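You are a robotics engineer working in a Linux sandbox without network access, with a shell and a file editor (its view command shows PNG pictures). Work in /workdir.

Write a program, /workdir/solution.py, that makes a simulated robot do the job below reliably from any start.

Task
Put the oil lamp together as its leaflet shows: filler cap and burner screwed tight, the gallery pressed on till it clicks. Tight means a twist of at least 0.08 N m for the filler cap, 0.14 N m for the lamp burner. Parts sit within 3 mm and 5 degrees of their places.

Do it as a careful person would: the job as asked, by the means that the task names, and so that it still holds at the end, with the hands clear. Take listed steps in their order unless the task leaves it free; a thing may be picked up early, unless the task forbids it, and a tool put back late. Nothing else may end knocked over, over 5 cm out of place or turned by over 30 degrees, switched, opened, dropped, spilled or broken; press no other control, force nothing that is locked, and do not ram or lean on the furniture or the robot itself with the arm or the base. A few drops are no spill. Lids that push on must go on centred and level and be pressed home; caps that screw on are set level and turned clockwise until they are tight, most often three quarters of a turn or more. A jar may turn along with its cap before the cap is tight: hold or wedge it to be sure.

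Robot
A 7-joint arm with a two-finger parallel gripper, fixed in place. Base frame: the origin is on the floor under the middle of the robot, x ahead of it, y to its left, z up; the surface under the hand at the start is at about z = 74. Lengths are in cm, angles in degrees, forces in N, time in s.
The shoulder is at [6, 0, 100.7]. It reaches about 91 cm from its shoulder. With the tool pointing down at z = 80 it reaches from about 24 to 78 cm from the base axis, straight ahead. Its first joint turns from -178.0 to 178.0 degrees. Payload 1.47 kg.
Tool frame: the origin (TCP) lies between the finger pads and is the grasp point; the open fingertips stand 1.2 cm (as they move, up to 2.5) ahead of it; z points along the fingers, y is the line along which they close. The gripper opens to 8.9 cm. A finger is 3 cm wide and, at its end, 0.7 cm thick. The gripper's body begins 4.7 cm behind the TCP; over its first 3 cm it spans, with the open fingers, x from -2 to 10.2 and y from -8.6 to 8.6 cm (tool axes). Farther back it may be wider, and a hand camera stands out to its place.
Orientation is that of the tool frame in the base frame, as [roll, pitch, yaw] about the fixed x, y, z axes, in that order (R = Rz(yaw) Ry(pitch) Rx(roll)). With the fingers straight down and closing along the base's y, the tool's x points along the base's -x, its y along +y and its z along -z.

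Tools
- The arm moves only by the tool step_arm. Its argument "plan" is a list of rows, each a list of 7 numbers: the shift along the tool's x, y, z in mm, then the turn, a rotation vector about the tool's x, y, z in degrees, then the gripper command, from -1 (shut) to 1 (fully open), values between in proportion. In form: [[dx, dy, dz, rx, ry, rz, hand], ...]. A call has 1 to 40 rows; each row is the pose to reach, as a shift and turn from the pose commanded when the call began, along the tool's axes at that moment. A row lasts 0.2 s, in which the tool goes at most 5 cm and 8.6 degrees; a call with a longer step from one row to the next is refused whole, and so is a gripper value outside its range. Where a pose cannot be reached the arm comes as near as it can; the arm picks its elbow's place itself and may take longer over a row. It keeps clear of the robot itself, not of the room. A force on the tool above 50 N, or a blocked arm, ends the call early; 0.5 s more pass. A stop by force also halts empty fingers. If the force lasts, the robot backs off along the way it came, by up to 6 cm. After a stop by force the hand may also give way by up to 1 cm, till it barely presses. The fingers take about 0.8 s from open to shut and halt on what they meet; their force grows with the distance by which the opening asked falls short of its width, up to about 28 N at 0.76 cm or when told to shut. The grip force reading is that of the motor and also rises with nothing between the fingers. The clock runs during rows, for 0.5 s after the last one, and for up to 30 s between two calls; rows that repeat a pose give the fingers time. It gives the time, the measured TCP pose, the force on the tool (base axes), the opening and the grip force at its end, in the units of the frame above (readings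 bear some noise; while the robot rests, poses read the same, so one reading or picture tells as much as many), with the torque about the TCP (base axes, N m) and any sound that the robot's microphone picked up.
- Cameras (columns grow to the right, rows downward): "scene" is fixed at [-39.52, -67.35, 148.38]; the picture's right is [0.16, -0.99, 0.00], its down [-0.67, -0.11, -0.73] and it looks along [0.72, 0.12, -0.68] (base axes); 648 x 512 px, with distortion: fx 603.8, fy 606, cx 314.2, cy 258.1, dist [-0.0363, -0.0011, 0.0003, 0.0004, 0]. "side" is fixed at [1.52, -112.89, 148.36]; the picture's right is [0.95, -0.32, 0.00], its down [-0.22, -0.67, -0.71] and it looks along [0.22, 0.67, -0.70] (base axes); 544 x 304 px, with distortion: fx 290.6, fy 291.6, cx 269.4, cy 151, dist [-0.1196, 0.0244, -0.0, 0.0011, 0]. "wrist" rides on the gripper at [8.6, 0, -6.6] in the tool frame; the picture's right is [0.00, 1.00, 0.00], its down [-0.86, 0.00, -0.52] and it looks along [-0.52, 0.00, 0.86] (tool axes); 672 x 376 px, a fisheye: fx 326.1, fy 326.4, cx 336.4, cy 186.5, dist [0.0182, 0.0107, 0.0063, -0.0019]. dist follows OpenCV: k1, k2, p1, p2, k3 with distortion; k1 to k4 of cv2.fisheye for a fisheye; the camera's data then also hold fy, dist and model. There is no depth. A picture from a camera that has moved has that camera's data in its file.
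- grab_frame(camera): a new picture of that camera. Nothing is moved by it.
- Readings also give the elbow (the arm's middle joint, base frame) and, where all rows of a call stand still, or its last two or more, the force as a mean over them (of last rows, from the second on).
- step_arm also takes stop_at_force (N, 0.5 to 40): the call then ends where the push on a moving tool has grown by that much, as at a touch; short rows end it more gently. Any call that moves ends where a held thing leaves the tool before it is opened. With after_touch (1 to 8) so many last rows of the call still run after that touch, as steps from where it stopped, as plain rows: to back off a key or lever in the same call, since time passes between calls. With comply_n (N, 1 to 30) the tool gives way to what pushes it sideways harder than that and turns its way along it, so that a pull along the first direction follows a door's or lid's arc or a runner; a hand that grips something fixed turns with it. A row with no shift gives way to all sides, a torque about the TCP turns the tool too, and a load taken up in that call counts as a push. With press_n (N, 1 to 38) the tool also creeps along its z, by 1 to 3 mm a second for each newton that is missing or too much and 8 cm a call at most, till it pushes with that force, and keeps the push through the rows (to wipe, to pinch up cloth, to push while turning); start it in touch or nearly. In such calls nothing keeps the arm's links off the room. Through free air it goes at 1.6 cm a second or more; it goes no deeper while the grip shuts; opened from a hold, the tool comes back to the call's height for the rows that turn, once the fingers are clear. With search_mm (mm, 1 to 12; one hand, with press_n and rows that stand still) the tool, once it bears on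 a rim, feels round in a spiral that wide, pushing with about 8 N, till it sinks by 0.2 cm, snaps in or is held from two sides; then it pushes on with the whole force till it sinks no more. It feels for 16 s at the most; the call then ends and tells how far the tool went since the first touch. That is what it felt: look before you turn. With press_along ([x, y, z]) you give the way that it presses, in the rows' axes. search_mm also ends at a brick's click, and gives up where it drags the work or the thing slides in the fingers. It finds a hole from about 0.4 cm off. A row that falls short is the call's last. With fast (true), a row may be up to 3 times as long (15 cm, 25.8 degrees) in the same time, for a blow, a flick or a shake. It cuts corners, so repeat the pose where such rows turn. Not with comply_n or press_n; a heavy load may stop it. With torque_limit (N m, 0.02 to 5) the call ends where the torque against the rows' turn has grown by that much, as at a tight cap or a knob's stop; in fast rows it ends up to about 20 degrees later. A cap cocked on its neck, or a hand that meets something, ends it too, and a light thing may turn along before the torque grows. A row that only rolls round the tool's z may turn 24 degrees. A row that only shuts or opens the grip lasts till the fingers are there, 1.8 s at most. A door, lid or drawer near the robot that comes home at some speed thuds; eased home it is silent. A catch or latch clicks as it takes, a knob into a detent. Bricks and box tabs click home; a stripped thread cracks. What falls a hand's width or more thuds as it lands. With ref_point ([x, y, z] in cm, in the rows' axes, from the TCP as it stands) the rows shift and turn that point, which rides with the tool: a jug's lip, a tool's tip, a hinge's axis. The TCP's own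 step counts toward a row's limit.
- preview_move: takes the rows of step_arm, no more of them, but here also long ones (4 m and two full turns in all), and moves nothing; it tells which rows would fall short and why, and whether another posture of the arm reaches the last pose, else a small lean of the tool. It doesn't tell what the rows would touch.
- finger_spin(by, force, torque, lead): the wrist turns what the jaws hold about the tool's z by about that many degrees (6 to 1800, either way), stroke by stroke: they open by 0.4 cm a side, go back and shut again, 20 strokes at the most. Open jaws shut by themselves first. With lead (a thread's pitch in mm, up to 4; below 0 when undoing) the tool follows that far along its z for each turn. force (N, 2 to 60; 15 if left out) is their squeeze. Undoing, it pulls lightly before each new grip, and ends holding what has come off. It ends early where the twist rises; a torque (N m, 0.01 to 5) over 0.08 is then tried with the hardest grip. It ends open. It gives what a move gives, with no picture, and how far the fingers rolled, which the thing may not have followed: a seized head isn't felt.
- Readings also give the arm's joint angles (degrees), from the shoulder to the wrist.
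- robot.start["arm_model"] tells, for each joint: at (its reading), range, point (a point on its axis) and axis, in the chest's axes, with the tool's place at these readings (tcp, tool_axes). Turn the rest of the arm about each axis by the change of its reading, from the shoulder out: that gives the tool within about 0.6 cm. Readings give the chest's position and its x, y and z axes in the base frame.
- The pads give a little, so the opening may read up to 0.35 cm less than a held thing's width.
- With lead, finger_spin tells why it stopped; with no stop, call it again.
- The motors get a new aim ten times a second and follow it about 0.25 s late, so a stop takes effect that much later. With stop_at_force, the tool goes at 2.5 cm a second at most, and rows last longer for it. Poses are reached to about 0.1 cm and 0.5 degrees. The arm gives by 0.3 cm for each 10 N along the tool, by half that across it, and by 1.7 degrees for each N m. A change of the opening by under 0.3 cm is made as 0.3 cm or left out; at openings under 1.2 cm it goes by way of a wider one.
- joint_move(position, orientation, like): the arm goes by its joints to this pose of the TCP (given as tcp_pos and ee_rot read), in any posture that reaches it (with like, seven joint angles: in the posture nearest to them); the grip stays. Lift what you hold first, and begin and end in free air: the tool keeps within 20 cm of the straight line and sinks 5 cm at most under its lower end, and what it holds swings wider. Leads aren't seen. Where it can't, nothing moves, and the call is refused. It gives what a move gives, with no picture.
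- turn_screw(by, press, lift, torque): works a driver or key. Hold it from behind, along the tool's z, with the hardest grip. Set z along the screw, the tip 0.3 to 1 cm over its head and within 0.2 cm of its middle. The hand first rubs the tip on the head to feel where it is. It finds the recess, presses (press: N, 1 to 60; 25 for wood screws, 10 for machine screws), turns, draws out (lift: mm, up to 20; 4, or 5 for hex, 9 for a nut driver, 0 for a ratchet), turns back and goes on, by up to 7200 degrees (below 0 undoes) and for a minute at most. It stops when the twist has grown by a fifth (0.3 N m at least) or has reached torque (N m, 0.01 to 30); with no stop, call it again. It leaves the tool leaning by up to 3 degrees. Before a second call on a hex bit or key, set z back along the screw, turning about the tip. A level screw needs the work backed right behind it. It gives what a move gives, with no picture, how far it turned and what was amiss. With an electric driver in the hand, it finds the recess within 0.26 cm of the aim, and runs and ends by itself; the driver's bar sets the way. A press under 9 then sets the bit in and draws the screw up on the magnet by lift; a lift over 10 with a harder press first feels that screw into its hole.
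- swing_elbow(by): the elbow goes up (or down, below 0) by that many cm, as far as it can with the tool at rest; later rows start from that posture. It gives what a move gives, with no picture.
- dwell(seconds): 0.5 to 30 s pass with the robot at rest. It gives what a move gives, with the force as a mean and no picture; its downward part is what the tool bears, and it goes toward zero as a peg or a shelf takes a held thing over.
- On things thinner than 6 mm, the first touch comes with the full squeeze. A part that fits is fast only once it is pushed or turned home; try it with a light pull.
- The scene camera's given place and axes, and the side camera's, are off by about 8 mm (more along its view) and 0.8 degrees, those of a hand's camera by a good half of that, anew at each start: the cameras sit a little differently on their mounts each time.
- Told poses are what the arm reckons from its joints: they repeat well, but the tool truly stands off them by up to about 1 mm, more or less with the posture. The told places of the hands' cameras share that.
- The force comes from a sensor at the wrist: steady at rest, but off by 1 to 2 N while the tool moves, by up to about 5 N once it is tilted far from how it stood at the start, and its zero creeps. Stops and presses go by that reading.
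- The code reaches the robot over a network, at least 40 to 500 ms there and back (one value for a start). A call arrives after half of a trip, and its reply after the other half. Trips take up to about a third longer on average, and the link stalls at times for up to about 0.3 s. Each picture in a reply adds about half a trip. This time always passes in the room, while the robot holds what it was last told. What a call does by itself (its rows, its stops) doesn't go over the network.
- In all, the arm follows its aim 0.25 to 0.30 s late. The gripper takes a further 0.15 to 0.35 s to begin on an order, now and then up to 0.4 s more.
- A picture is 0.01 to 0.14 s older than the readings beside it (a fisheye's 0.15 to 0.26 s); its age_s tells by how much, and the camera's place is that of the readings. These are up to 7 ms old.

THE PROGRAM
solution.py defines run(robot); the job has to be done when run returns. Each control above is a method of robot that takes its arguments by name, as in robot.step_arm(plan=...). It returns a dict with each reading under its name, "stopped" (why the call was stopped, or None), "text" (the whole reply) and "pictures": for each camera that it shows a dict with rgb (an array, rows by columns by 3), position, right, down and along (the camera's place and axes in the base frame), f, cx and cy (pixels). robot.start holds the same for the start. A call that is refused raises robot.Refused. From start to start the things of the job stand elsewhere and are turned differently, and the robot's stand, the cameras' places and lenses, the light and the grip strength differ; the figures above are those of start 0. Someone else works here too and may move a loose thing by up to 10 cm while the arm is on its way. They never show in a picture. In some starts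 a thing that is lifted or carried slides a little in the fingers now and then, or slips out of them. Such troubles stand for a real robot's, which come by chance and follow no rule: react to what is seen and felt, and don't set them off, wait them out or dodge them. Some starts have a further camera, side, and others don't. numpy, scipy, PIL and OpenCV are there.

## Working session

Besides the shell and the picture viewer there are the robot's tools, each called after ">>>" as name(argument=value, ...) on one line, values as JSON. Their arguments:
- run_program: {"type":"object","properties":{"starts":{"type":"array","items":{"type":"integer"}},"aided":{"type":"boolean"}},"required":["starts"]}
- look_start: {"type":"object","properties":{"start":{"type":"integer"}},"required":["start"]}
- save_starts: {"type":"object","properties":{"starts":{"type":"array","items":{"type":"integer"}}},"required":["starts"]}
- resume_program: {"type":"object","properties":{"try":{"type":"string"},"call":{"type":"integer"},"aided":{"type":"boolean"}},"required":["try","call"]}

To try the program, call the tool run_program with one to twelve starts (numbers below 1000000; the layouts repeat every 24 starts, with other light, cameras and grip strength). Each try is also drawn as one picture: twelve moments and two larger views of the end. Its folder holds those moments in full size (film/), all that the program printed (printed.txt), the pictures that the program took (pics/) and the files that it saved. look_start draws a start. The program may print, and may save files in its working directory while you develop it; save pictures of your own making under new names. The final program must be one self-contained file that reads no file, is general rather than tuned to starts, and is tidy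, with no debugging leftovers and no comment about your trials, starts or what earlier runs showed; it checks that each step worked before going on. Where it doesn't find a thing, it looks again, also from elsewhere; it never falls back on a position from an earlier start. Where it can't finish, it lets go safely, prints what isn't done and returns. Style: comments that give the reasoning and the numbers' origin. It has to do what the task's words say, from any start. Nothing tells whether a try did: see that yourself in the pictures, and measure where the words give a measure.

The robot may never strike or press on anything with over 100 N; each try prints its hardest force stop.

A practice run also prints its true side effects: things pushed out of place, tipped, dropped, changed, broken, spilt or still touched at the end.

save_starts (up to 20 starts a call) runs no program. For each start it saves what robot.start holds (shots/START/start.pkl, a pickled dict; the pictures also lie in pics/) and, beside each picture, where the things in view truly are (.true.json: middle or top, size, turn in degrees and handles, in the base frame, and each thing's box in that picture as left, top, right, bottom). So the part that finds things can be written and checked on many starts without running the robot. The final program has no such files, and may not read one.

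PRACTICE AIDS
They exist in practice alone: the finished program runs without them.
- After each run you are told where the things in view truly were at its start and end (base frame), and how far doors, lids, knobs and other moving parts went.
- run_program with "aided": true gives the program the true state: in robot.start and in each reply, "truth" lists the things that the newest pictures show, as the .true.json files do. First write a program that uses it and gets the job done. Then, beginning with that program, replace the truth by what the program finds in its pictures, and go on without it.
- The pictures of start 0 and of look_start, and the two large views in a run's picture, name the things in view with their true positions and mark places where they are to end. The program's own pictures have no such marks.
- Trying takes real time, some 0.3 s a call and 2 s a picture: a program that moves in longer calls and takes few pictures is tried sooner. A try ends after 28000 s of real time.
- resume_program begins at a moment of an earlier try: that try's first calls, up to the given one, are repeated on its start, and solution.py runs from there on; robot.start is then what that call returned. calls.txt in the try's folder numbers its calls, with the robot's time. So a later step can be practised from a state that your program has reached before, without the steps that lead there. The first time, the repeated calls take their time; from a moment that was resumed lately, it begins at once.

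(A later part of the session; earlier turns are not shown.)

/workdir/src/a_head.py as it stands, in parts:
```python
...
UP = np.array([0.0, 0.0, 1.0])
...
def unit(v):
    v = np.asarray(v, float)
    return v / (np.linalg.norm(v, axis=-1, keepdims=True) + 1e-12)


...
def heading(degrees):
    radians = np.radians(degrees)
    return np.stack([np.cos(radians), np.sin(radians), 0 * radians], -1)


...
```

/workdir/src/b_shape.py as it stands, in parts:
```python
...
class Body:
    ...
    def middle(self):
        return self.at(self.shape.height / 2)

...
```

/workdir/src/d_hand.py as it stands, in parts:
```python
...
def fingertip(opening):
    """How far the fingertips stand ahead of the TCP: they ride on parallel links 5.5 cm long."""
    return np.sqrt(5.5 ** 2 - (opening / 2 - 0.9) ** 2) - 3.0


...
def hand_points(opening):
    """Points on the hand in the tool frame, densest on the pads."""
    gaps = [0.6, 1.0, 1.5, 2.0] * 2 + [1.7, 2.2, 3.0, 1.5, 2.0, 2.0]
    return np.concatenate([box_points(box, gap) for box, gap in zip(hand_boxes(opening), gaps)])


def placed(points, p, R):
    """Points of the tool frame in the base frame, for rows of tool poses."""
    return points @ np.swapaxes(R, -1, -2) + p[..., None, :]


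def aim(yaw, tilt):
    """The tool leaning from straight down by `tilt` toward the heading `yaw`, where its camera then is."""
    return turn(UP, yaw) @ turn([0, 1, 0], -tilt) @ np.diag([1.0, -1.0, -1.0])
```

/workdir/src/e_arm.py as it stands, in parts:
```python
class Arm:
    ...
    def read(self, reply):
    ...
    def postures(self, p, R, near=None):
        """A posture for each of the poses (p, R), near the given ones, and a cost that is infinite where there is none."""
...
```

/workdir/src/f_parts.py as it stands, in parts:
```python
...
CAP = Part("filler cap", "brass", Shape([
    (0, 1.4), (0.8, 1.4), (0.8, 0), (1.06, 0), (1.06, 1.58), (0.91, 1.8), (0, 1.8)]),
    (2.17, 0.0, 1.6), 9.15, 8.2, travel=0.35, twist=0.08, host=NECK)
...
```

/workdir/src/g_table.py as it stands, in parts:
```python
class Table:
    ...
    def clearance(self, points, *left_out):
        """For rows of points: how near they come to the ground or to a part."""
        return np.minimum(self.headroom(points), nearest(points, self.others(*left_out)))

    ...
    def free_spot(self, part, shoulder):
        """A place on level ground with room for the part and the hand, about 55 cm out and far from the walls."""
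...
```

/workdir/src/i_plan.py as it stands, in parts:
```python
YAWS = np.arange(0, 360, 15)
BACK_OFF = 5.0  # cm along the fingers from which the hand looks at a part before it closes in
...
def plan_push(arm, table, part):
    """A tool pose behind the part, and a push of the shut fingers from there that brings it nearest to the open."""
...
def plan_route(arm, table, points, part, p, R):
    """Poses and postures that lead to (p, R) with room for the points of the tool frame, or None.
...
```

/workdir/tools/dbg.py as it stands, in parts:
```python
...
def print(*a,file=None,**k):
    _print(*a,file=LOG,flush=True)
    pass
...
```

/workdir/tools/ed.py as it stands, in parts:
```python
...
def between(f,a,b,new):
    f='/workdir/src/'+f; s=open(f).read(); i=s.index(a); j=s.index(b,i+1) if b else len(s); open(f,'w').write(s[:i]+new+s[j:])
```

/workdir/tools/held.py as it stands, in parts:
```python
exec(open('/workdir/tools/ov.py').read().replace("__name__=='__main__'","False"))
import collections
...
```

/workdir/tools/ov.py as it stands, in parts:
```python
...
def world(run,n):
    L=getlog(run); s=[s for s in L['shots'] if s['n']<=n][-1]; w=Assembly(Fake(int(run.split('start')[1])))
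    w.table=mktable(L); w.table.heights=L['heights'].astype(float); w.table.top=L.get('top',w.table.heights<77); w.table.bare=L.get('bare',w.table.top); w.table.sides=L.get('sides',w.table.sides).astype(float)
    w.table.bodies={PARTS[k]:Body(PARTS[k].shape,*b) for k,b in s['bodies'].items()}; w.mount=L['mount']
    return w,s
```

```bash
cd /workdir; cat src/a_head.py src/e_arm.py src/f_parts.py src/g_table.py
```

```text
"""Put an oil lamp together in the order of its leaflet."""
from collections import Counter
from contextlib import suppress
from dataclasses import dataclass
from functools import cached_property, lru_cache
from itertools import product

import cv2
import numpy as np
from scipy.ndimage import median_filter, minimum_filter
from scipy.spatial.transform import Rotation
from scipy.stats import siegelslopes

UP = np.array([0.0, 0.0, 1.0])
TABLE = 74.0


class Trouble(Exception):
    """A step went wrong in a way that a fresh look and another attempt may put right."""


def first(entry):
    return entry[0]


def unit(v):
    v = np.asarray(v, float)
    return v / (np.linalg.norm(v, axis=-1, keepdims=True) + 1e-12)


def turn(axis, degrees):
    return Rotation.from_rotvec(unit(axis) * np.radians(degrees)).as_matrix()


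def heading(degrees):
    radians = np.radians(degrees)
    return np.stack([np.cos(radians), np.sin(radians), 0 * radians], -1)


def azimuth(v):
    return float(np.degrees(np.arctan2(v[1], v[0])))


def angle(a, b):
    return float(np.degrees(np.arccos(np.clip(unit(a) @ unit(b), -1, 1))))


def swing(a, b):
    """The shortest rotation that takes direction a to direction b."""
    axis = np.cross(a, b)
    if np.linalg.norm(axis) < 1e-9:
        axis = np.cross(a, [0.6, 0.8, 0.0] if abs(a[2]) > 0.5 else UP)
    return turn(axis, angle(a, b))


class Arm:
    """The robot's calls, in base-frame poses, and its kinematics."""

    def __init__(self, robot):
        self.robot = robot
        self.opening, self.heard = FULL_OPENING, ""
        self.bumped = False  # whether it has run into something, so that the table may not be as it was seen
        self.read(robot.start)
        model = robot.start["arm_model"]
        chest, chest_axes = np.array(robot.start["chest position"]), np.array(robot.start["chest axes"])
        self.limits = np.array(model["range"]).T
        tool_axes = Rotation.from_matrix((np.array(model["tool_axes"]) @ chest_axes).T).as_matrix()
        self.zero = np.array(model["at"]), np.array(model["tcp"]) @ chest_axes + chest, tool_axes
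        self.pivots = np.array(model["point"]) @ chest_axes + chest
        self.hinges = unit(np.array(model["axis"]) @ chest_axes)
        self.shoulder = self.pivots[0]

    def read(self, reply):
        self.p = np.array(reply["tcp_pos"], float)
        self.R = Rotation.from_euler("xyz", reply["ee_rot"], degrees=True).as_matrix()
        self.q = np.array(reply["joint angles"], float)
        self.width = reply["gripper_width"]
        self.force = np.array(reply["force"], float)
        self.twist = reply["moment"][2]
        self.stopped = reply["stopped"] or ""
        self.heard += str(reply.get("heard") or "")

    @property
    def clicked(self):
        return "snap" in self.heard or "click" in self.heard

    def forward(self, q):
        """Tool poses, joint places and joint axes for rows of joint angles."""
        q0, p0, R0 = self.zero
        change = np.radians(np.atleast_2d(q) - q0)[..., None, None]
        R, t = np.tile(np.eye(3), (len(change), 1, 1)), np.zeros(3)
        pivots, hinges = [], []
        for j, (pivot, hinge) in enumerate(zip(self.pivots, self.hinges)):
            pivots.append(R @ pivot + t)
            hinges.append(R @ hinge)
            K = np.cross(np.eye(3), hinge)
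            R = R @ (np.eye(3) + np.sin(change[:, j]) * K + (1 - np.cos(change[:, j])) * K @ K)
            t = pivots[-1] - R @ pivot
        return R @ p0 + t, R @ R0, np.stack(pivots, 1), np.stack(hinges, 1)

    def inverse(self, p, R, q, rounds=40):
        """Joint angles near rows q that give poses (p, R) with the elbow up, and which of them do."""
        q = np.array(np.atleast_2d(q), float)
        for left in range(rounds, 0, -1):
            at, axes, pivots, hinges = self.forward(q)
            error = np.c_[(p - at) / 30, Rotation.from_matrix(R @ axes.transpose(0, 2, 1)).as_rotvec()]
            Jt = np.concatenate([np.cross(hinges, at[:, None] - pivots) / 30, hinges], 2)
            J = Jt.transpose(0, 2, 1)
            wish = -np.radians(q) * [0, 0, 0.5, 0, 0.03, 0, 0] * (left > 6)
            rest = error[..., None] - J @ wish[..., None]
            step = wish + (Jt @ np.linalg.solve(J @ Jt + 1e-3 * np.eye(6), rest))[..., 0]
            step *= np.minimum(1, 0.5 / (np.abs(step).max(1, keepdims=True) + 1e-9))
            q = np.clip(q + np.degrees(step), self.limits[0] + 8, self.limits[1] - 8)
        return q, np.linalg.norm(error, axis=1) < 0.003

    def usual_postures(self, p, R):
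        """Rough postures for rows of poses: turned toward them, the last joint at the roll that they ask for."""
        q = np.tile([0.0, 20, 0, 100, 0, 60, 0], (len(p), 1))
        q[:, 0] = [self.bearing(place) for place in p]
        rest = Rotation.from_matrix(self.forward(q)[1].transpose(0, 2, 1) @ R).as_quat()
        q[:, 6] = (np.degrees(2 * np.arctan2(rest[:, 2], rest[:, 3])) + 180) % 360 - 180
        return q

    def postures(self, p, R, near=None):
        """A posture for each of the poses (p, R), near the given ones, and a cost that is infinite where there is none."""
        p, R = np.reshape(p, (-1, 3)), np.reshape(R, (-1, 3, 3))
        q, good = self.inverse(p, R, self.usual_postures(p, R) if near is None else near)
        # The arm is straight with its elbow joint at 23 degrees and folded at 160; near both it moves badly.
        cramp = np.maximum(55 - q[:, 3], 0) + np.maximum(q[:, 3] - 135, 0)
        cost = np.abs(q[:, 2]) / 60 + (q[:, 4] / 100) ** 2 + (q[:, 6] / 130) ** 4 + (cramp / 16) ** 2
        return q, np.where(good & (q[:, 3] > 33) & (q[:, 3] < 155) & (np.abs(q[:, 2]) < 45), cost, np.inf)

    def bearing(self, p):
        return azimuth(p - self.shoulder)

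    def run(self, poses, **options):
        """Send rows that lead through the poses, given in the base frame."""
        hand = float(np.clip(2 * self.opening / FULL_OPENING - 1, -1, 1))
        plan = [[*map(float, self.R.T @ (p - self.p) * 10),
                 *map(float, Rotation.from_matrix(self.R.T @ R).as_rotvec(degrees=True)), hand] for p, R in poses]
        self.read(self.robot.step_arm(plan=plan, **options))

    def move(self, p, R=None, stride=3.0, **options):
        """Go along a straight line in rows of at most `stride` cm."""
        swivel = Rotation.from_matrix(self.R.T @ (self.R if R is None else R)).as_rotvec()
        rows = int(np.clip(np.ceil(max(np.linalg.norm(p - self.p) / stride, np.linalg.norm(swivel) / 0.12)), 1, 39))
        shares = np.r_[1:rows + 1, rows] / rows
        self.run([(self.p + (p - self.p) * s, self.R @ Rotation.from_rotvec(swivel * s).as_matrix())
                  for s in shares], **options)

    def shift(self, by, **options):
        self.move(self.p + by, **options)

    def roll(self, degrees, **options):
        """Turn about the fingers, clockwise as the hand sees it, by under half a turn."""
        rows = int(np.ceil(abs(degrees) / 15))
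        self.run([(self.p, self.R @ turn(UP, degrees * row / rows)) for row in [*range(1, rows + 1), rows]], **options)

    def rest(self):
        self.read(self.robot.dwell(seconds=0.5))

    def grip(self, opening):
        self.opening = min(opening, FULL_OPENING)
        self.run([(self.p, self.R)])

    def swing_to(self, p, R, like):
        """Go by the joints to a pose and its posture; if that is refused or risky, feel along the same way in straight pieces."""
        if not self.bumped:
            with suppress(self.robot.Refused):
                euler = Rotation.from_matrix(R).as_euler("xyz", degrees=True)
                self.read(self.robot.joint_move(position=p.tolist(), orientation=euler.tolist(), like=like.tolist()))
                return
        for piece in [*zip(*self.forward(np.linspace(self.q, like, 7)[1:-1])[:2]), (p, R)]:
            self.move(*piece, stop_at_force=12)
            if "force" in self.stopped or "left the tool" in self.stopped:
                return

    def swing_through(self, stops):
        """Go through poses and their postures, in legs so short that the robot takes them as planned.

        Returns False if the arm comes out in another posture: from there the rest of the way is unchecked.
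        """
        planned = self.q
        for p, R, posture in stops:
            postures = np.linspace(self.q, posture, int(np.abs(posture - self.q).max() / 100) + 2)[1:]
            places, axes = self.forward(postures[:-1])[:2]
            for like, at, turned in zip(postures, [*places, p], [*axes, R]):
                if np.abs(self.q - planned).max() > 15:
                    return False
                self.swing_to(at, turned, like)
                planned = like
                if np.linalg.norm(at - self.p) > 1:
                    self.bumped |= "force" in self.stopped
                    raise Trouble("the arm stopped on its way")
        # The arm is still settling when the call returns, and a picture is a quarter of a second old.
        self.rest()
        return True


@dataclass(eq=False)
class Part:
    """A part of the lamp. Its heights count from its underside, `meets` and `seat` from the font's."""

    name: str
    material: str
    shape: Shape
    grip: tuple = None  # width, lowest and highest point of the wall that the fingers take
    meets: float = 0.0  # where its underside first comes to a tight passage
    seat: float = 0.0  # where its underside ends
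    travel: float = 0.0  # the last of its way, which takes screwing or pressing
    twist: float = 0.0  # N m that count as tight, if it screws on
    host: "Part" = None  # what it goes on or into
    reversible: bool = False  # whether its two ends are alike

    @property
    def faint(self):
        """The least likeness that counts as this part: half of what a plain view of it gives."""
        return 0.08 if self.shape.clear else 0.18

    @property
    def tilts(self):
        """The tilts to look for: those at which it rests, and two for leaning on something."""
        return {14, 28, *(tilt for tilt in self.shape.rests if tilt <= 90 or not self.reversible)}


# The outlines are measured in close pictures of the hand's camera; they are good to about 0.2 mm.
FONT = Part("font", "brass", Shape([
    (0, 0), (5.97, 0), (5.97, 0.5), (5.0, 1.0), (3.4, 1.72), (1.78, 2.2), (1.78, 2.8), (3.8, 3.66), (6.17, 5.26),
    (6.17, 7.4), (4.73, 8.0), (1.87, 8.47), (1.87, 9.8), (0.79, 9.8), (0.79, 13.55), (0.57, 13.55), (0.57, 10), (0, 10)]),
    (3.74, 8.5, 9.8))
NECK = Part("filler neck", "brass", Shape([(0, 0), (0.7, 0), (0.7, 1.2), (0, 1.2)]), seat=7.95)
NECK_OFFSET = 4.73
CAP = Part("filler cap", "brass", Shape([
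    (0, 1.4), (0.8, 1.4), (0.8, 0), (1.06, 0), (1.06, 1.58), (0.91, 1.8), (0, 1.8)]),
    (2.17, 0.0, 1.6), 9.15, 8.2, travel=0.35, twist=0.08, host=NECK)
WICK = Part("wick", "pale", Shape([(0.87, 0), (1.16, 0), (1.16, 3.97), (0.87, 3.97)]),
            (2.31, 0.0, 3.97), 13.55, 9.8, host=FONT, reversible=True)
BURNER = Part("burner", "brass", Shape([
    (1.95, 0), (2.38, 0), (2.38, 1.33), (2.59, 1.33), (2.59, 1.46), (1.47, 1.46), (1.47, 4.66), (1.23, 4.66),
    (1.23, 1.25), (1.95, 1.25)]), (2.93, 1.45, 4.66), 12.55, 8.67, travel=0.62, twist=0.14, host=FONT)
RING = Part("shade ring", "dark", Shape(
    [(5.98, 0.67), (6.86, 0.67), (6.86, 1.98), (6.66, 1.98), (6.66, 0.87), (5.98, 0.87)],
    [(1.54, 0), (2.39, 0), (2.39, 0.33), (1.54, 0.33)]), (0.3, 0.9, 1.98), 13.33, 10.12, host=BURNER)
GALLERY = Part("gallery", "brass", Shape([
    (1.53, 0), (1.85, 0), (1.85, 1.2), (2.55, 1.2), (2.55, 2.95), (2.28, 2.95), (2.28, 1.47), (1.53, 1.47)]),
    (5.09, 1.2, 2.95), 13.33, 10.62, travel=0.1, host=BURNER)
SPREADER = Part("flame spreader", "pale", Shape([
    (0, 0), (0.49, 0), (0.49, 1.6), (0.78, 1.6), (0.78, 2.0), (0.94, 2.12), (0.94, 3.15), (0.75, 3.4), (0, 3.4)]),
    (1.87, 2.12, 3.15), 13.55, 12.0, host=FONT)
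CHIMNEY = Part("chimney", "pale", Shape([
    (0, 0), (2.18, 0), (2.18, 2.6), (2.47, 4.06), (2.62, 5.5), (2.46, 7.24), (1.93, 10.34), (1.82, 14.5), (0, 14.5)],
    clear=True), (3.78, 10.5, 14.5), 13.57, 12.07, host=GALLERY)
SHADE = Part("shade", "pale", Shape([
    (6.16, 0), (6.49, 0), (6.47, 1.62), (5.98, 3.86), (4.81, 6.0), (3.25, 7.3), (3.25, 9.0), (2.89, 9.0),
    (2.89, 7.3), (5.6, 4.1)]), (6.5, 7.3, 9.0), 12.1, 11.07, host=RING)
COVER = Part("dust cover", "brass", Shape([
    (0, 0), (1.5, 0), (1.5, 0.7), (2.22, 0.7), (2.22, 0.92), (0.7, 1.2), (0.7, 2.6), (0, 2.8)]),
    (1.39, 1.2, 2.6), 26.57, 25.85, host=CHIMNEY)
LEAFLET_ORDER = CAP, WICK, BURNER, RING, GALLERY, SPREADER, CHIMNEY, SHADE, COVER
LARGEST_FIRST = SHADE, RING, BURNER, GALLERY, COVER, WICK, SPREADER, CAP, CHIMNEY


class Table:
    """What is known of the table: the ground's heights on a raster, and where the parts are.

    The raster's columns run along the table's front edge, its rows away from the robot.
    """

    CELL = 0.4

    def __init__(self, origin, bearing):
        self.axes = np.array([heading(bearing + 90), heading(bearing)])
        self.corner = origin * [1, 1, 0] + np.array([-75.0, 15.0]) @ self.axes
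        steps = np.stack(np.meshgrid(np.arange(0, 150, self.CELL), np.arange(0, 100, self.CELL)), -1)
        self.points = self.corner + steps @ self.axes
        self.heights = np.full(steps.shape[:2], TABLE)
        self.sides = np.full(steps.shape[:2], np.inf)  # how far it is to the table's nearer end
        self.bare = self.top = np.zeros(steps.shape[:2], bool)
        self.bodies = {}
        self.balks = []  # tool poses at which the present step has gone wrong

    def others(self, *parts):
        return [body for part, body in self.bodies.items() if part not in parts]

    def read(self, raster, points):
        cells = ((points - self.corner) @ self.axes.T / self.CELL + 0.5).astype(int)
        return raster[np.clip(cells[..., 1], 0, len(raster) - 1), np.clip(cells[..., 0], 0, raster.shape[1] - 1)]

    def cells(self, corners):
        """The cells inside a convex outline."""
        return cv2.fillConvexPoly(np.zeros(self.heights.shape, np.uint8), np.round(corners).astype(np.int32), 1) > 0

    def headroom(self, points):
        """For rows of points: how near they come to the ground or to a wall."""
        return np.minimum(points[..., 2] - self.read(self.heights, points), self.read(self.sides, points)).min(-1)

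    def clearance(self, points, *left_out):
        """For rows of points: how near they come to the ground or to a part."""
        return np.minimum(self.headroom(points), nearest(points, self.others(*left_out)))

    def open_ground(self, margin, *left_out):
        """Cells of the table and its boards that lie outside the parts by this margin."""
        ground = self.top & (self.heights < TABLE + 3)
        for body in self.others(*left_out):
            ground &= np.linalg.norm((self.points - body.middle)[..., :2], axis=2) > body.shape.radius + margin
        return ground

    def looks(self, views, height, *materials):
        """For each view: how much the cells, raised to this height, look like the materials, and how well it sees them."""
        points = self.points + UP * height
        for view in views:
            pixels = view.project(points)
            looks = sample(sum(view.materials[name] for name in materials), pixels)
            yield looks, view.shows(pixels) * unit(view.eye - points)[..., 2] ** 3

    def votes(self, views, height, *materials):
        """The share of the views that see the materials at this height; steep views count most."""
        looks, weights = map(np.array, zip(*self.looks(views, height, *materials)))
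        return (looks * weights).sum(0) / (weights.sum(0) + 0.05)

    def peaks(self, raster, pattern, radius):
        """Places where the raster best matches a round pattern, a function of the radius, the best first."""
        reach = int(radius / self.CELL)
        radii = np.hypot(*np.mgrid[-reach:reach + 1, -reach:reach + 1]) * self.CELL
        inner, whole = pattern(radii), radii <= radius
        match = blur(cv2.filter2D(raster, -1, inner / inner.sum() - whole / whole.sum()), 1)
        tops = (match == cv2.dilate(match, np.ones((7, 7)))) & (match > 0.03) & (self.heights < TABLE + 3)
        return self.points[tops][np.argsort(-match[tops])]

    def boards(self, views):
        """Corner cells of the two broadest green patches, each squared off over what stands on it."""
        green = cv2.morphologyEx(np.uint8(self.votes(views, TABLE + 1, "green") > 0.45), cv2.MORPH_CLOSE, np.ones((9, 9)))
        boxes = sorted(map(cv2.minAreaRect, patches(green)), key=lambda box: min(box[1]))
        return [cv2.boxPoints(box) for box in boxes[-2:]]

    def map_ground(self, views):
        """Find the height of all that isn't a part: the boards, the block on one of them, the leaflets and the wall."""
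        heights = np.full(self.heights.shape, TABLE)
        raised_wood = self.votes(views, TABLE + 2.6, "wood")
        for corners in self.boards(views):
            board = self.cells(corners)
            heights[board] = TABLE + 1
            # The block is 2.8 cm square and stands square to its board; 4 mm are added all round.
            match = blur(cv2.blur(raised_wood * minimum_filter(board, 9), (7, 7)), 1)
            _, best, _, middle = cv2.minMaxLoc(match)
            if best > 0.2:
                heights[self.cells(middle + unit(corners - corners.mean(0)) * 2.5 / self.CELL)] = TABLE + 2.7
        # Going outward, the table is free up to where no view sees wood any more. The leaflets stand in a line there.
        wood = np.max([blur(looks * (seen > 0), 2) for looks, seen in self.looks(views, TABLE, "wood", "green")], 0)
        self.bare = (wood > 0.6) | (heights > TABLE)
        self.top = self.cells(cv2.convexHull(max(patches(self.bare), key=cv2.contourArea)))
        start = int(20 / self.CELL)
        ends = start + np.cumsum(np.where(self.bare, 1, -3)[start:], 0).argmax(0)
        behind_boards = np.flatnonzero(heights.max(0) > TABLE)
        slope, offset = siegelslopes(ends[behind_boards], behind_boards)
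        # The leaflets lean back by 27 degrees; 23 and a cm of margin are assumed.
        beyond = (np.arange(len(heights))[:, None] - offset - slope * np.arange(len(ends))) * self.CELL + 1
        self.heights = np.maximum(heights, TABLE + 2.35 * beyond)
        # Past the table's ends there may be a wall. The ends are taken as straight, and 1.5 cm nearer than they are seen.
        rows = np.arange(start, int(np.nonzero(heights > TABLE)[0].mean()))
        wood, columns = (self.bare & self.top)[rows], np.arange(len(ends))
        right, left = (np.polyval(siegelslopes(column, rows), np.arange(len(heights)))[:, None]
                       for column in (wood.argmax(1), columns[-1] - wood[:, ::-1].argmax(1)))
        self.sides = np.minimum(columns - right, left - columns) * self.CELL - 1.5
        self.top &= self.sides > 0

    def free_spot(self, part, shoulder):
        """A place on level ground with room for the part and the hand, about 55 cm out and far from the walls."""
        ground = self.open_ground(1, part) & self.bare & (minimum_filter(self.heights, 3) == -minimum_filter(-self.heights, 3))
        room, headway = (cv2.distanceTransform(cells.astype(np.uint8), cv2.DIST_L2, 5) * self.CELL
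                         for cells in (ground, self.heights < TABLE + 10))
        aside, out = np.moveaxis((self.points - shoulder) @ self.axes.T, -1, 0)
        # A leaning hand takes up 25 cm.
        merit = np.minimum(room, part.shape.bound + 8) + 0.3 * np.minimum(np.minimum(headway, self.sides), 25)
        merit -= (np.hypot(aside, out) - 55) ** 2 / 50 + aside ** 2 / 500
        best = np.unravel_index(merit.argmax(), merit.shape)
        return self.points[best] + UP * self.heights[best]

    def level_under(self, body):
        """The height of the ground if that bears the body evenly, or None where it may lean on a board's edge."""
        middle, footprint = (np.minimum(self.read(self.heights, points), TABLE + 1)
                             for points in (body.middle + 0.8 * heading(np.arange(0, 360, 45)), body.skin(1.0)))
        on_ground = body.skin(1.0)[:, 2].min() < middle.min() + 0.7
        return middle.min() if on_ground and footprint.max() <= middle.min() else None


def patches(raster):
    """The outlines of the raster's patches."""
    return cv2.findContours(raster.astype(np.uint8), cv2.RETR_EXTERNAL, cv2.CHAIN_APPROX_NONE)[0]


def nearest(points, bodies):
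    """For rows of points: how near they come to any of the bodies, up to the reach of their tables."""
    gaps = np.full(points.shape[:-1], Shape.HALO)
    for body in bodies:
        near = np.abs(points - body.middle).max(-1) < body.shape.bound + Shape.HALO
        gaps[near] = np.minimum(gaps[near], body.distance(points[near]))
    return gaps.min(-1)
```

```bash
cd /workdir; cat tools/dbg.py tools/tr.py tools/ov.py tools/build.py tools/lg.sh; cat src/d_hand.py
```

```text
import pickle,time,traceback
np.set_printoptions(precision=2,suppress=True,linewidth=200)
KEY={FONT:'lamp font',CAP:'filler cap',WICK:'tube wick',BURNER:'lamp burner',RING:'shade ring',GALLERY:'chimney gallery',SPREADER:'flame spreader',CHIMNEY:'lamp chimney',SHADE:'lamp shade',COVER:'dust cover'}
D=dict(T={},clock=0,n=0,shots=[],trace=[],t0=time.time(),w=None)
LOG=open('log.txt','w'); _print=print
def print(*a,file=None,**k):
    _print(*a,file=LOG,flush=True)
    pass
def debug(tag,part,body,*more):
    t=D['T'].get(KEY.get(part)); s=f"{D['n']:3d} {D['clock']:4.0f}s {tag} {part.name.split()[-1] if part else ''}"
    if body is not None:
        s+=f" e{(body.middle-t['centre'])} tilt {body.tilt:.0f}/{t['tilt']}" if t else f" at{body.middle} tilt {body.tilt:.0f}"
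    if tag=='held' and t: s+=f" T{(body.middle-t['centre'])@D['w'].arm.R}"
    if tag=='font' and t: s+=f" yaw {t['yaw']}"
    print(s,*[f'{m:.2f}' if isinstance(m,(float,np.floating)) else m for m in more],file=LOG,flush=True)
    if body is not None and D['shots']: D['shots'][-1]['marks'].append((tag,part.name,body.base,body.axis))
class Spy:
    def __init__(s,robot): s.r=robot; s.start=robot.start if 'scene' in robot.start.get('pictures',{}) and 'joint angles' in robot.start else {**robot.start,**robot.dwell(seconds=0.5),'pictures':robot.grab_frame(camera='scene')['pictures']}; RESUMED=0; s.Refused=robot.Refused; s.note(robot.start)
    def note(s,d):
        D['T'].update({t['name']:t for t in d.get('truth') or []}); D['clock']=d.get('clock',D['clock'])
        if d.get('heard'): print('      heard',d['heard'])
    def __getattr__(s,name):
        def call(**k):
            try: d=getattr(s.r,name)(**k)
            except s.r.Refused as e:
                print('      refused',name,str(e)[:230]); raise
            D['n']+=1; s.note(d)
            if 'joint angles' in d: D['trace'].append((D['n'],name,d['tcp_pos'],d['ee_rot'],d['joint angles'],k.get('like')))
            if name=='grab_frame':
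                a=D['w'].arm; D['shots'].append(dict(n=D['n'],pic=d['pictures'][k['camera']],p=a.p,R=a.R,w=a.width,truth={t['name']:t for t in d.get('truth') or []},marks=[],bodies={p.name:(b.base,b.axis) for p,b in D['w'].table.bodies.items()}))
            if name=='joint_move' and (np.abs(np.array(d['joint angles'])-k['like']).max()>15 or d['stopped']): print('      jm',np.array(k['like']),np.array(d['joint angles']),d['stopped'])
            if name=='step_arm' and d['stopped'] and 'stop_at_force' not in k and 'torque_limit' not in k and 'search_mm' not in k: print('      stopped',D['n'],d['stopped'][:150])
            return d
        return call
_init=Worker.__init__
def init(s,robot): D['w']=s; _init(s,robot)
Worker.__init__=init
_run=run
def run(robot):
    try: _run(Spy(robot))
    except Exception: print(traceback.format_exc()[-700:])
    pickle.dump(dict(shots=D['shots'],trace=D['trace'],mount=D['w'].mount,heights=D['w'].table.heights.astype(np.float16),sides=D['w'].table.sides.astype(np.float16),top=D['w'].table.top,bare=D['w'].table.bare,corner=D['w'].table.corner,axes=D['w'].table.axes),open('log.pkl','wb'))
    print('END',D['n'],'calls',len(D['shots']),'pics',round(time.time()-D['t0']),'s real',round(time.process_time()),'cpu')
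# tr.py run-prefix [context] : trouble lines of each log, with the lines before them
import sys,glob,re
n=int(sys.argv[2]) if len(sys.argv)>2 else 1
for f in sorted(glob.glob(f'/workdir/runs/{sys.argv[1]}*/log.txt')):
    L=[re.sub(r' +',' ',l.strip()).replace('[ ','[').replace(' ]',']') for l in open(f)]; L=[l for l in L if not re.match(r'\d+ \d+s (host|sight|inch|detect|font|neck)',l)]; L=[l for i,l in enumerate(L) if not (l.startswith('stopped') and 'press gallery' in L[i-1]) and not l.startswith('jm ')]
    print('==',f.split('/')[-2],L[-1][4:]); last=-1
    for i,l in enumerate(L[:-1]):
        if not re.match(r'\d+ \d+s ',l) and l not in('heard snap','[]','The lamp is together.'):
            for j in range(max(i-n,last+1),i+1):
                if L[j]!='heard snap': print('  ',L[j][:125])
            last=i
# usage: ov.py run:call[:half] ...   overlay of the fitted bodies on the program's pictures
exec(open('/workdir/tools/dev.py').read())
PARTS={p.name:p for p in (FONT,NECK,*LEAFLET_ORDER)}
def mktable(L): return Table(L['corner']-np.array([-75.,15])@L['axes'],azimuth(L['axes'][1]))
def getlog(run,cache={}):
    if run not in cache: cache[run]=pickle.load(open(glob.glob(f'/workdir/runs/{run}/log.pkl')[0],'rb'))
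    return cache[run]
if __name__=='__main__' and sys.argv[0].endswith('ov.py'):
  ims=[]; N=int(os.environ.get('N',420))
  for a in sys.argv[1:]:
    run,n,*half=a.split(':'); L=getlog(run); s=[s for s in L['shots'] if s['n']<=int(n)][-1]; v=mkview(s,L['mount'])
    B={k:Body(PARTS[k].shape,*b) for k,b in s['bodies'].items()}
    for tag,k,b,ax in s['marks'][::-1]: B[k]=Body(PARTS[k].shape,b,ax)
    if half and half[0]=='f': 
        im=s['pic']['rgb'][:,:,::-1].copy()
        for b in B.values():
            for x,y in v.outline(b,without(B.values(),b))[1]: im[int(round(y)),int(round(x))]=(255,0,255)
        ims.append(im); continue
    m=[x for x in s['marks'] if x[0] not in('sight','host')][0]; c=B[m[1]]
    ims.append(crop(v,list(B.values()),c.middle-c.axis*c.shape.height*0.3,float(half[0]) if half else 1.6*c.shape.bound+0.5,n=N,draw=not os.environ.get('RAW')))
    print(a,'cam heading',round(azimuth(s['R'][:,0])),'tilt',round(angle(s['R'][:,2],-UP)))
  mont(ims,int(os.environ.get('C',3)),1,'/workdir/v/a.png')
def scene(run,n0,n1):
    L=getlog(run); S=[s for s in L['shots'] if n0<=s['n']<=n1]; V=[mkview(s,L['mount']) for s in S]
    C=mktable(L); C.heights=L['heights'].astype(float); C.top=C.bare=C.heights<77; T={}
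    for s in S: T.update(s['truth'])
    return L,S,V,C,T
class Fake:
    def __init__(s,n): s.start=pickle.load(open(f'/workdir/shots/{n%24}/start.pkl','rb'))
def debug(*a): pass
def world(run,n):
    L=getlog(run); s=[s for s in L['shots'] if s['n']<=n][-1]; w=Assembly(Fake(int(run.split('start')[1])))
    w.table=mktable(L); w.table.heights=L['heights'].astype(float); w.table.top=L.get('top',w.table.heights<77); w.table.bare=L.get('bare',w.table.top); w.table.sides=L.get('sides',w.table.sides).astype(float)
    w.table.bodies={PARTS[k]:Body(PARTS[k].shape,*b) for k,b in s['bodies'].items()}; w.mount=L['mount']
    return w,s
import glob,sys
s=''.join(open(f).read() for f in sorted(glob.glob('/workdir/src/[a-y]_*.py')))
for f in sys.argv[1:]: s+='\n'+open(f).read()
open('/workdir/solution.py','w').write(s)
compile(s,'solution.py','exec')
#!/bin/bash
# lg.sh run [from-call] [to-call] : the log without routine lines
awk -v a=${2:-0} -v b=${3:-9999} '{ if ($1+0>0) n=$1+0; if (n>=a && n<=b) print }' /workdir/runs/$1/log.txt | grep -v -E "${X:-detect|sight|host}" | sed -E 's/ +/ /g; s/stopped in row ([0-9]+): the/r\1/; s/\[ /[/g; s/ \]/]/g' | cut -c1-${W:-150}


FULL_OPENING = 8.88
CAMERA = np.array([8.65, 0.0, -6.65])
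CAMERA_AXIS = np.array([-0.517, 0.0, 0.856])


def fingertip(opening):
    """How far the fingertips stand ahead of the TCP: they ride on parallel links 5.5 cm long."""
    return np.sqrt(5.5 ** 2 - (opening / 2 - 0.9) ** 2) - 3.0


def finger_boxes(opening):
    """Pads, their backs, the knuckles and the outer links, as ranges of x, y and z in the tool frame."""
    y, z = opening / 2, fingertip(opening)
    one = [((-1.5, 1.5), (y, y + 0.7), (z - 4.2, z)),
           ((-0.9, 0.9), (y + 0.7, y + 1.35), (z - 4.2, z - 0.9)),
           ((-1.5, 1.5), (y - 0.1, y + 2.1), (z - 7.0, z - 3.9)),
           ((-1.0, 1.0), (y + 2.1, y + 5.7 - 0.14 * opening), (-11.0, min(z - 5.2, -4.2)))]
    return np.array(one + [(xs, (-ys[1], -ys[0]), zs) for xs, ys, zs in one])


def finger_corners(opening):
    return np.array(list(product((-1.5, 0, 1.5), (-opening / 2, opening / 2), [fingertip(opening)])))


def pad_edges(opening):
    """Points and tangents on the straight edges of the open fingertips that the hand's camera sees against the room."""
    ends = np.array([[(-1.1, 0.12, 0), (1.0, 0.12, 0)], [(-1.43, 0, -2.4), (-1.43, 0, -0.5)],
                     [(1.3, 0.35, 0), (1.3, 0.6, 0)], [(1.4, 0.83, -0.8), (1.4, 0.83, -0.2)]])
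    ends = ends + [0, opening / 2, fingertip(opening) + 0.08]
    starts, stops = np.r_[ends, ends * [1, -1, 1]].transpose(1, 0, 2)
    return np.linspace(starts, stops, 6).reshape(-1, 3), np.tile(unit(stops - starts), (6, 1))


def box_points(box, gap):
    """Points at most `gap` apart on the faces of a box."""
    ticks = [np.linspace(low, high, int(np.ceil((high - low) / gap)) + 1) for low, high in box]
    points = np.stack(np.meshgrid(*ticks), -1).reshape(-1, 3)
    return points[(points[:, :, None] == np.asarray(box)).any((1, 2))]


def hand_boxes(opening):
    """The fingers, then the body, the wrist, the camera, its bracket and the box across from it, grown by 3 mm."""
    return np.r_[finger_boxes(opening), [
        ((-2.8, 2.8), (-5.5, 5.5), (-7.5, -4.4)),
        ((-4.0, 4.0), (-5.5, 5.5), (-16.0, -7.5)), ((-4.3, 4.3), (-4.3, 4.3), (-30.0, -16.0)),
        ((7.0, 10.8), (-1.8, 1.8), (-10.5, -6.5)), ((3.7, 8.3), (-1.2, 1.2), (-13.0, -9.0)),
        ((-6.5, -3.7), (-2.5, 2.5), (-12.5, -8.2))]]


@lru_cache
def hand_points(opening):
    """Points on the hand in the tool frame, densest on the pads."""
    gaps = [0.6, 1.0, 1.5, 2.0] * 2 + [1.7, 2.2, 3.0, 1.5, 2.0, 2.0]
    return np.concatenate([box_points(box, gap) for box, gap in zip(hand_boxes(opening), gaps)])


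def placed(points, p, R):
    """Points of the tool frame in the base frame, for rows of tool poses."""
    return points @ np.swapaxes(R, -1, -2) + p[..., None, :]


def aim(yaw, tilt):
    """The tool leaning from straight down by `tilt` toward the heading `yaw`, where its camera then is."""
    return turn(UP, yaw) @ turn([0, 1, 0], -tilt) @ np.diag([1.0, -1.0, -1.0])
```

```bash
cd /workdir; export OMP_NUM_THREADS=1 OPENBLAS_NUM_THREADS=1
cat > /tmp/e1.py <<'E'
exec(open('/workdir/tools/ed.py').read())
between('i_plan.py','def plan_push(','def plan_route(','''def plan_push(arm, table, part):
    """A tool pose behind the part, and a push of the shut fingers from there that brings it nearest to the open."""
    body, hand, spot = table.bodies[part], hand_points(0.0), table.free_spot(part, arm.shoulder)
    skin, steps, found = body.skin(0.7), np.linspace(0, 1, 6)[:, None], []
    for yaw, tilt, length, short in product(YAWS, (0, 15, 25, 35, 50), (7, -7, 4, -4), (0, 0.8)):
        R = aim(yaw, tilt)
        push = length * R[:, 1]
        # The fingers' backs start half a cm behind it, and their lowest corner is as high over the ground.
        tip = body.middle - short * heading(yaw) - unit(push) * (((body.middle - skin) @ unit(push)).max() + 1.85)
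        tip[2] = skin[:, 2].min() + 0.5 + 1.5 * np.sin(np.radians(tilt))
        p = tip - fingertip(0) * R[:, 2]
        gaps = (table.clearance(placed(hand, p - steps * BACK_OFF * R[:, 2], R)),
                table.clearance(placed(hand, p + steps * push, R), part),
                table.clearance(skin + 0.4 * UP + (steps * push)[:, None], part))
        if np.min(gaps) > 0.15 and table.read(table.top, body.middle + 1.5 * push):
            cost = arm.postures([p, p + push], [R, R])[1].max() + np.linalg.norm(body.middle + push - spot)
            found.append((cost, (p, R, push)))
    return min((entry for entry in found if np.isfinite(entry[0])), key=first, default=(0, None))[1]


''')
E
cat tools/ed.py; python3 /tmp/e1.py; grep -n "def plan_route" src/i_plan.py; python3 tools/build.py tools/dbg.py
cat > /tmp/t1.py <<'E'
exec(open('/workdir/tools/ov.py').read().replace("__name__=='__main__'","False"))
import time
w,s=world('038_start132',424)
print({p.name:(b.middle.round(1),round(b.tilt)) for p,b in w.table.bodies.items()})
t=time.time(); r=plan_push(w.arm,w.table,CAP); print(r,time.time()-t)
print(w.table.free_spot(CAP,w.arm.shoulder))
E
python3 /tmp/t1.py
```

```text
def sub(f,a,b):
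    f='/workdir/src/'+f if '/' not in f else f
    s=open(f).read(); assert s.count(a)==1,(f,a[:60],s.count(a)); open(f,'w').write(s.replace(a,b))
def between(f,a,b,new):
    f='/workdir/src/'+f; s=open(f).read(); i=s.index(a); j=s.index(b,i+1) if b else len(s); open(f,'w').write(s[:i]+new+s[j:])
113:def plan_route(arm, table, points, part, p, R):
{'font': (array([ 68.1, -21.6,  80.8]), 0), 'filler neck': (array([ 68.8, -26.3,  82.5]), 0), 'shade': (array([ 67.1, -46.2,  79.5]), 0), 'shade ring': (array([72.9, 14.6, 76. ]), 0), 'burner': (array([52.8,  2.6, 77.3]), 0), 'gallery': (array([66.4, -0.9, 76.5]), 0), 'dust cover': (array([ 54.6, -47.1,  76.4]), 0), 'wick': (array([52.9, 11.4, 77. ]), 0), 'filler cap': (array([ 68.1, -29. ,  75.1]), 89), 'chimney': (array([ 54.2, -57.6,  82.2]), 0), 'flame spreader': (array([55.2,  7.6, 76.7]), 180)}
(array([ 64.85 , -28.258,  77.316]), array([[ 0.453,  0.866,  0.211],
       [ 0.785, -0.5  ,  0.366],
       [ 0.423,  0.   , -0.906]]), array([ 3.464, -2.   ,  0.   ])) 7.72395396232605
[ 52.099 -18.389  74.   ]
```

```bash
cd /workdir; tools/lg.sh 038_start132 40 110 | head -50; sed -n 60,75p runs/038_start132/calls.txt | cut -c1-150
```

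```text
 46 70s font font e[-0.01 -0.05 -0.03] tilt 0/0 yaw -81.0 0.31 [-0.3 -0.09 -0.54 0.01 0. 0.]
 46 70s neck True 0.31
 46 70s font font e[-0.01 -0.05 -0.03] tilt 0/0 yaw -81.0 -80.65
 46 70s plan cap True 0.00 [-0.4 0. 2.7] 0.00
 51 109s hover cap e[-0.01 0.06 0.] tilt 0/0 0.32
 54 116s grip cap 2.15
 56 118s held cap e[0.01 -0.01 -0.04] tilt 0/0 T[0.01 0.01 0.04] 0.37 [0.03 -0.03 0.] 0.16
 61 126s held cap e[0.02 -0.21 0.07] tilt 0/0 T[0.21 0.04 -0.07] 0.28 [0.21 0.03 0.] 0.08
 64 131s held cap e[0.07 -0.21 0.08] tilt 0/0 T[0.22 -0.02 -0.08] 0.30 [-0.06 0.01 0.] 0.06
 66 134s lower cap e[0.03 -0.13 -0.01] tilt 0/0 0.04 [0.4 -3.3 -4.8] r4 force on
 69 138s sits cap e[0.56 3.17 8.14] tilt 0/90 0.03 [0.02 0.02 -0.21] 0.12 1
 85 164s sits cap e[0.65 2.74 9.67] tilt 0/90 0.02 [0.01 -0. 1.32] 0.10 3
filler cap: it doesn't sit in its place
60 126.2 s dwell
61 126.6 s grab_frame
62 129.1 s step_arm
63 130.6 s step_arm
64 130.9 s grab_frame
65 132.6 s step_arm
66 134.3 s step_arm
67 135.8 s step_arm
68 137.9 s step_arm
69 138.3 s grab_frame
70 140.5 s step_arm
71 143.2 s joint_move
72 145.8 s joint_move
73 147.2 s dwell
74 147.5 s grab_frame
75 149.4 s joint_move
```

>>> resume_program(try="038_start132", call=69, aided=true)

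```text
start 132: the program ran to its end; ended at 984 s after 412 calls; force stops 0; side effects: none; picture: runs/041_start132/film.png
truly, at the start (base frame, cm): lamp font middle [68.3, -21.5, 80.8], turned -81.0 degrees; tube wick middle [52.9, 11.5, 77.0], turned -87.0 degrees; shade ring middle [73.0, 14.7, 75.9], turned 7.0 degrees; flame spreader middle [57.2, 13.8, 76.7], turned -62.0 degrees; lamp chimney middle [54.2, -57.5, 82.2], turned 98.0 degrees; lamp shade middle [67.1, -46.1, 79.5], turned 174.0 degrees; dust cover middle [54.6, -47.1, 76.4], turned -51.0 degrees; filler cap middle [61.7, 16.7, 75.9], turned -79.0 degrees; lamp burner middle [52.7, 2.7, 77.3], turned 83.0 degrees; chimney gallery middle [66.4, -0.8, 76.5], turned 42.0 degrees; burner board middle [64.5, 5.9, 75.3], turned -90.0 degrees
truly, at the end (base frame, cm): lamp font middle [68.2, -21.5, 80.8], turned -82.0 degrees; shade ring middle [73.0, 14.7, 75.9], turned 7.0 degrees; lamp chimney middle [54.2, -57.5, 82.2], turned 98.0 degrees; lamp shade middle [67.1, -46.1, 79.5], turned 174.0 degrees; dust cover middle [54.6, -47.1, 76.4], turned -51.0 degrees; filler cap middle [73.0, -30.7, 75.1], turned 82.0 degrees; lamp burner middle [52.7, 2.7, 77.3], turned 83.0 degrees; chimney gallery middle [66.4, -0.8, 76.5], turned 42.0 degrees; shade board middle [60.4, -48.0, 74.5], turned -102.0 degrees; oil lamp leaflet middle [90.1, -52.4, 87.3], turned -85.0 degrees; burner board middle [64.5, 5.9, 75.3], turned -90.0 degrees; treat puzzle leaflet middle [91.9, 5.0, 87.3], turned -90.0 degrees
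```

```bash
cd /workdir; tools/lg.sh 041_start132 | head -50
```

```text
 45 210s font font e[-0.06 -0.1 -0.03] tilt 0/0 yaw -82.0 0.31 [-0.28 -0.08 -0.54 0.01 0. 0.]
 45 210s neck True 0.31
 45 210s font font e[-0.06 -0.1 -0.03] tilt 0/0 yaw -82.0 -82.47
 45 210s plan cap True -10.00 [-0.26 0. 3.08] 10.00
 51 252s hover cap e[0.01 0. -0.2] tilt 0/90 0.13
 54 258s grip cap 1.79
filler cap: the fingers didn't close on it as planned
100 330s neck True 0.28
100 330s font font e[-0.1 -0.12 -0.03] tilt 0/0 yaw -82.0 -82.15
117 370s inspect cap e[-0.03 0.03 -0.04] tilt 89/90 0.28
137 403s inspect cap e[-0.01 0.02 -0.04] tilt 90/90 0.28
137 403s push cap [3.46 -2. 0.] 25.00
filler cap: the hand can't get at it where it lies
190 508s neck True 0.28
190 508s font font e[-0.07 -0.12 -0.03] tilt 0/0 yaw -82.0 -82.11
207 549s inspect cap e[-0.07 0.05 -0.04] tilt 90/90 0.27
223 578s inspect cap e[-0.08 0.08 -0.04] tilt 90/90 0.30
223 578s push cap [3.46 -2. 0.] 25.00
filler cap: the hand can't get at it where it lies
274 681s neck True 0.30
274 681s font font e[-0.08 -0.11 -0.03] tilt 0/0 yaw -82.0 -82.04
290 722s inspect cap e[-0.05 0.01 -0.04] tilt 90/90 0.30
filler cap: the hand can't get at it where it lies
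333 807s neck True 0.28
333 807s font font e[-0.1 -0.12 -0.03] tilt 0/0 yaw -82.0 -82.06
349 842s inspect cap e[-0.05 0.01 -0.04] tilt 90/90 0.31
filler cap: the hand can't get at it where it lies
392 923s neck True 0.27
392 923s font font e[-0.07 -0.11 -0.03] tilt 0/0 yaw -82.0 -82.13
408 959s inspect cap e[-0.05 0.01 -0.04] tilt 90/90 0.29
filler cap: the hand can't get at it where it lies
Not done: filler cap, wick, burner, shade ring, gallery, flame spreader, chimney, shade, dust cover
END 410 calls 95 pics 764 s real 217 cpu
```

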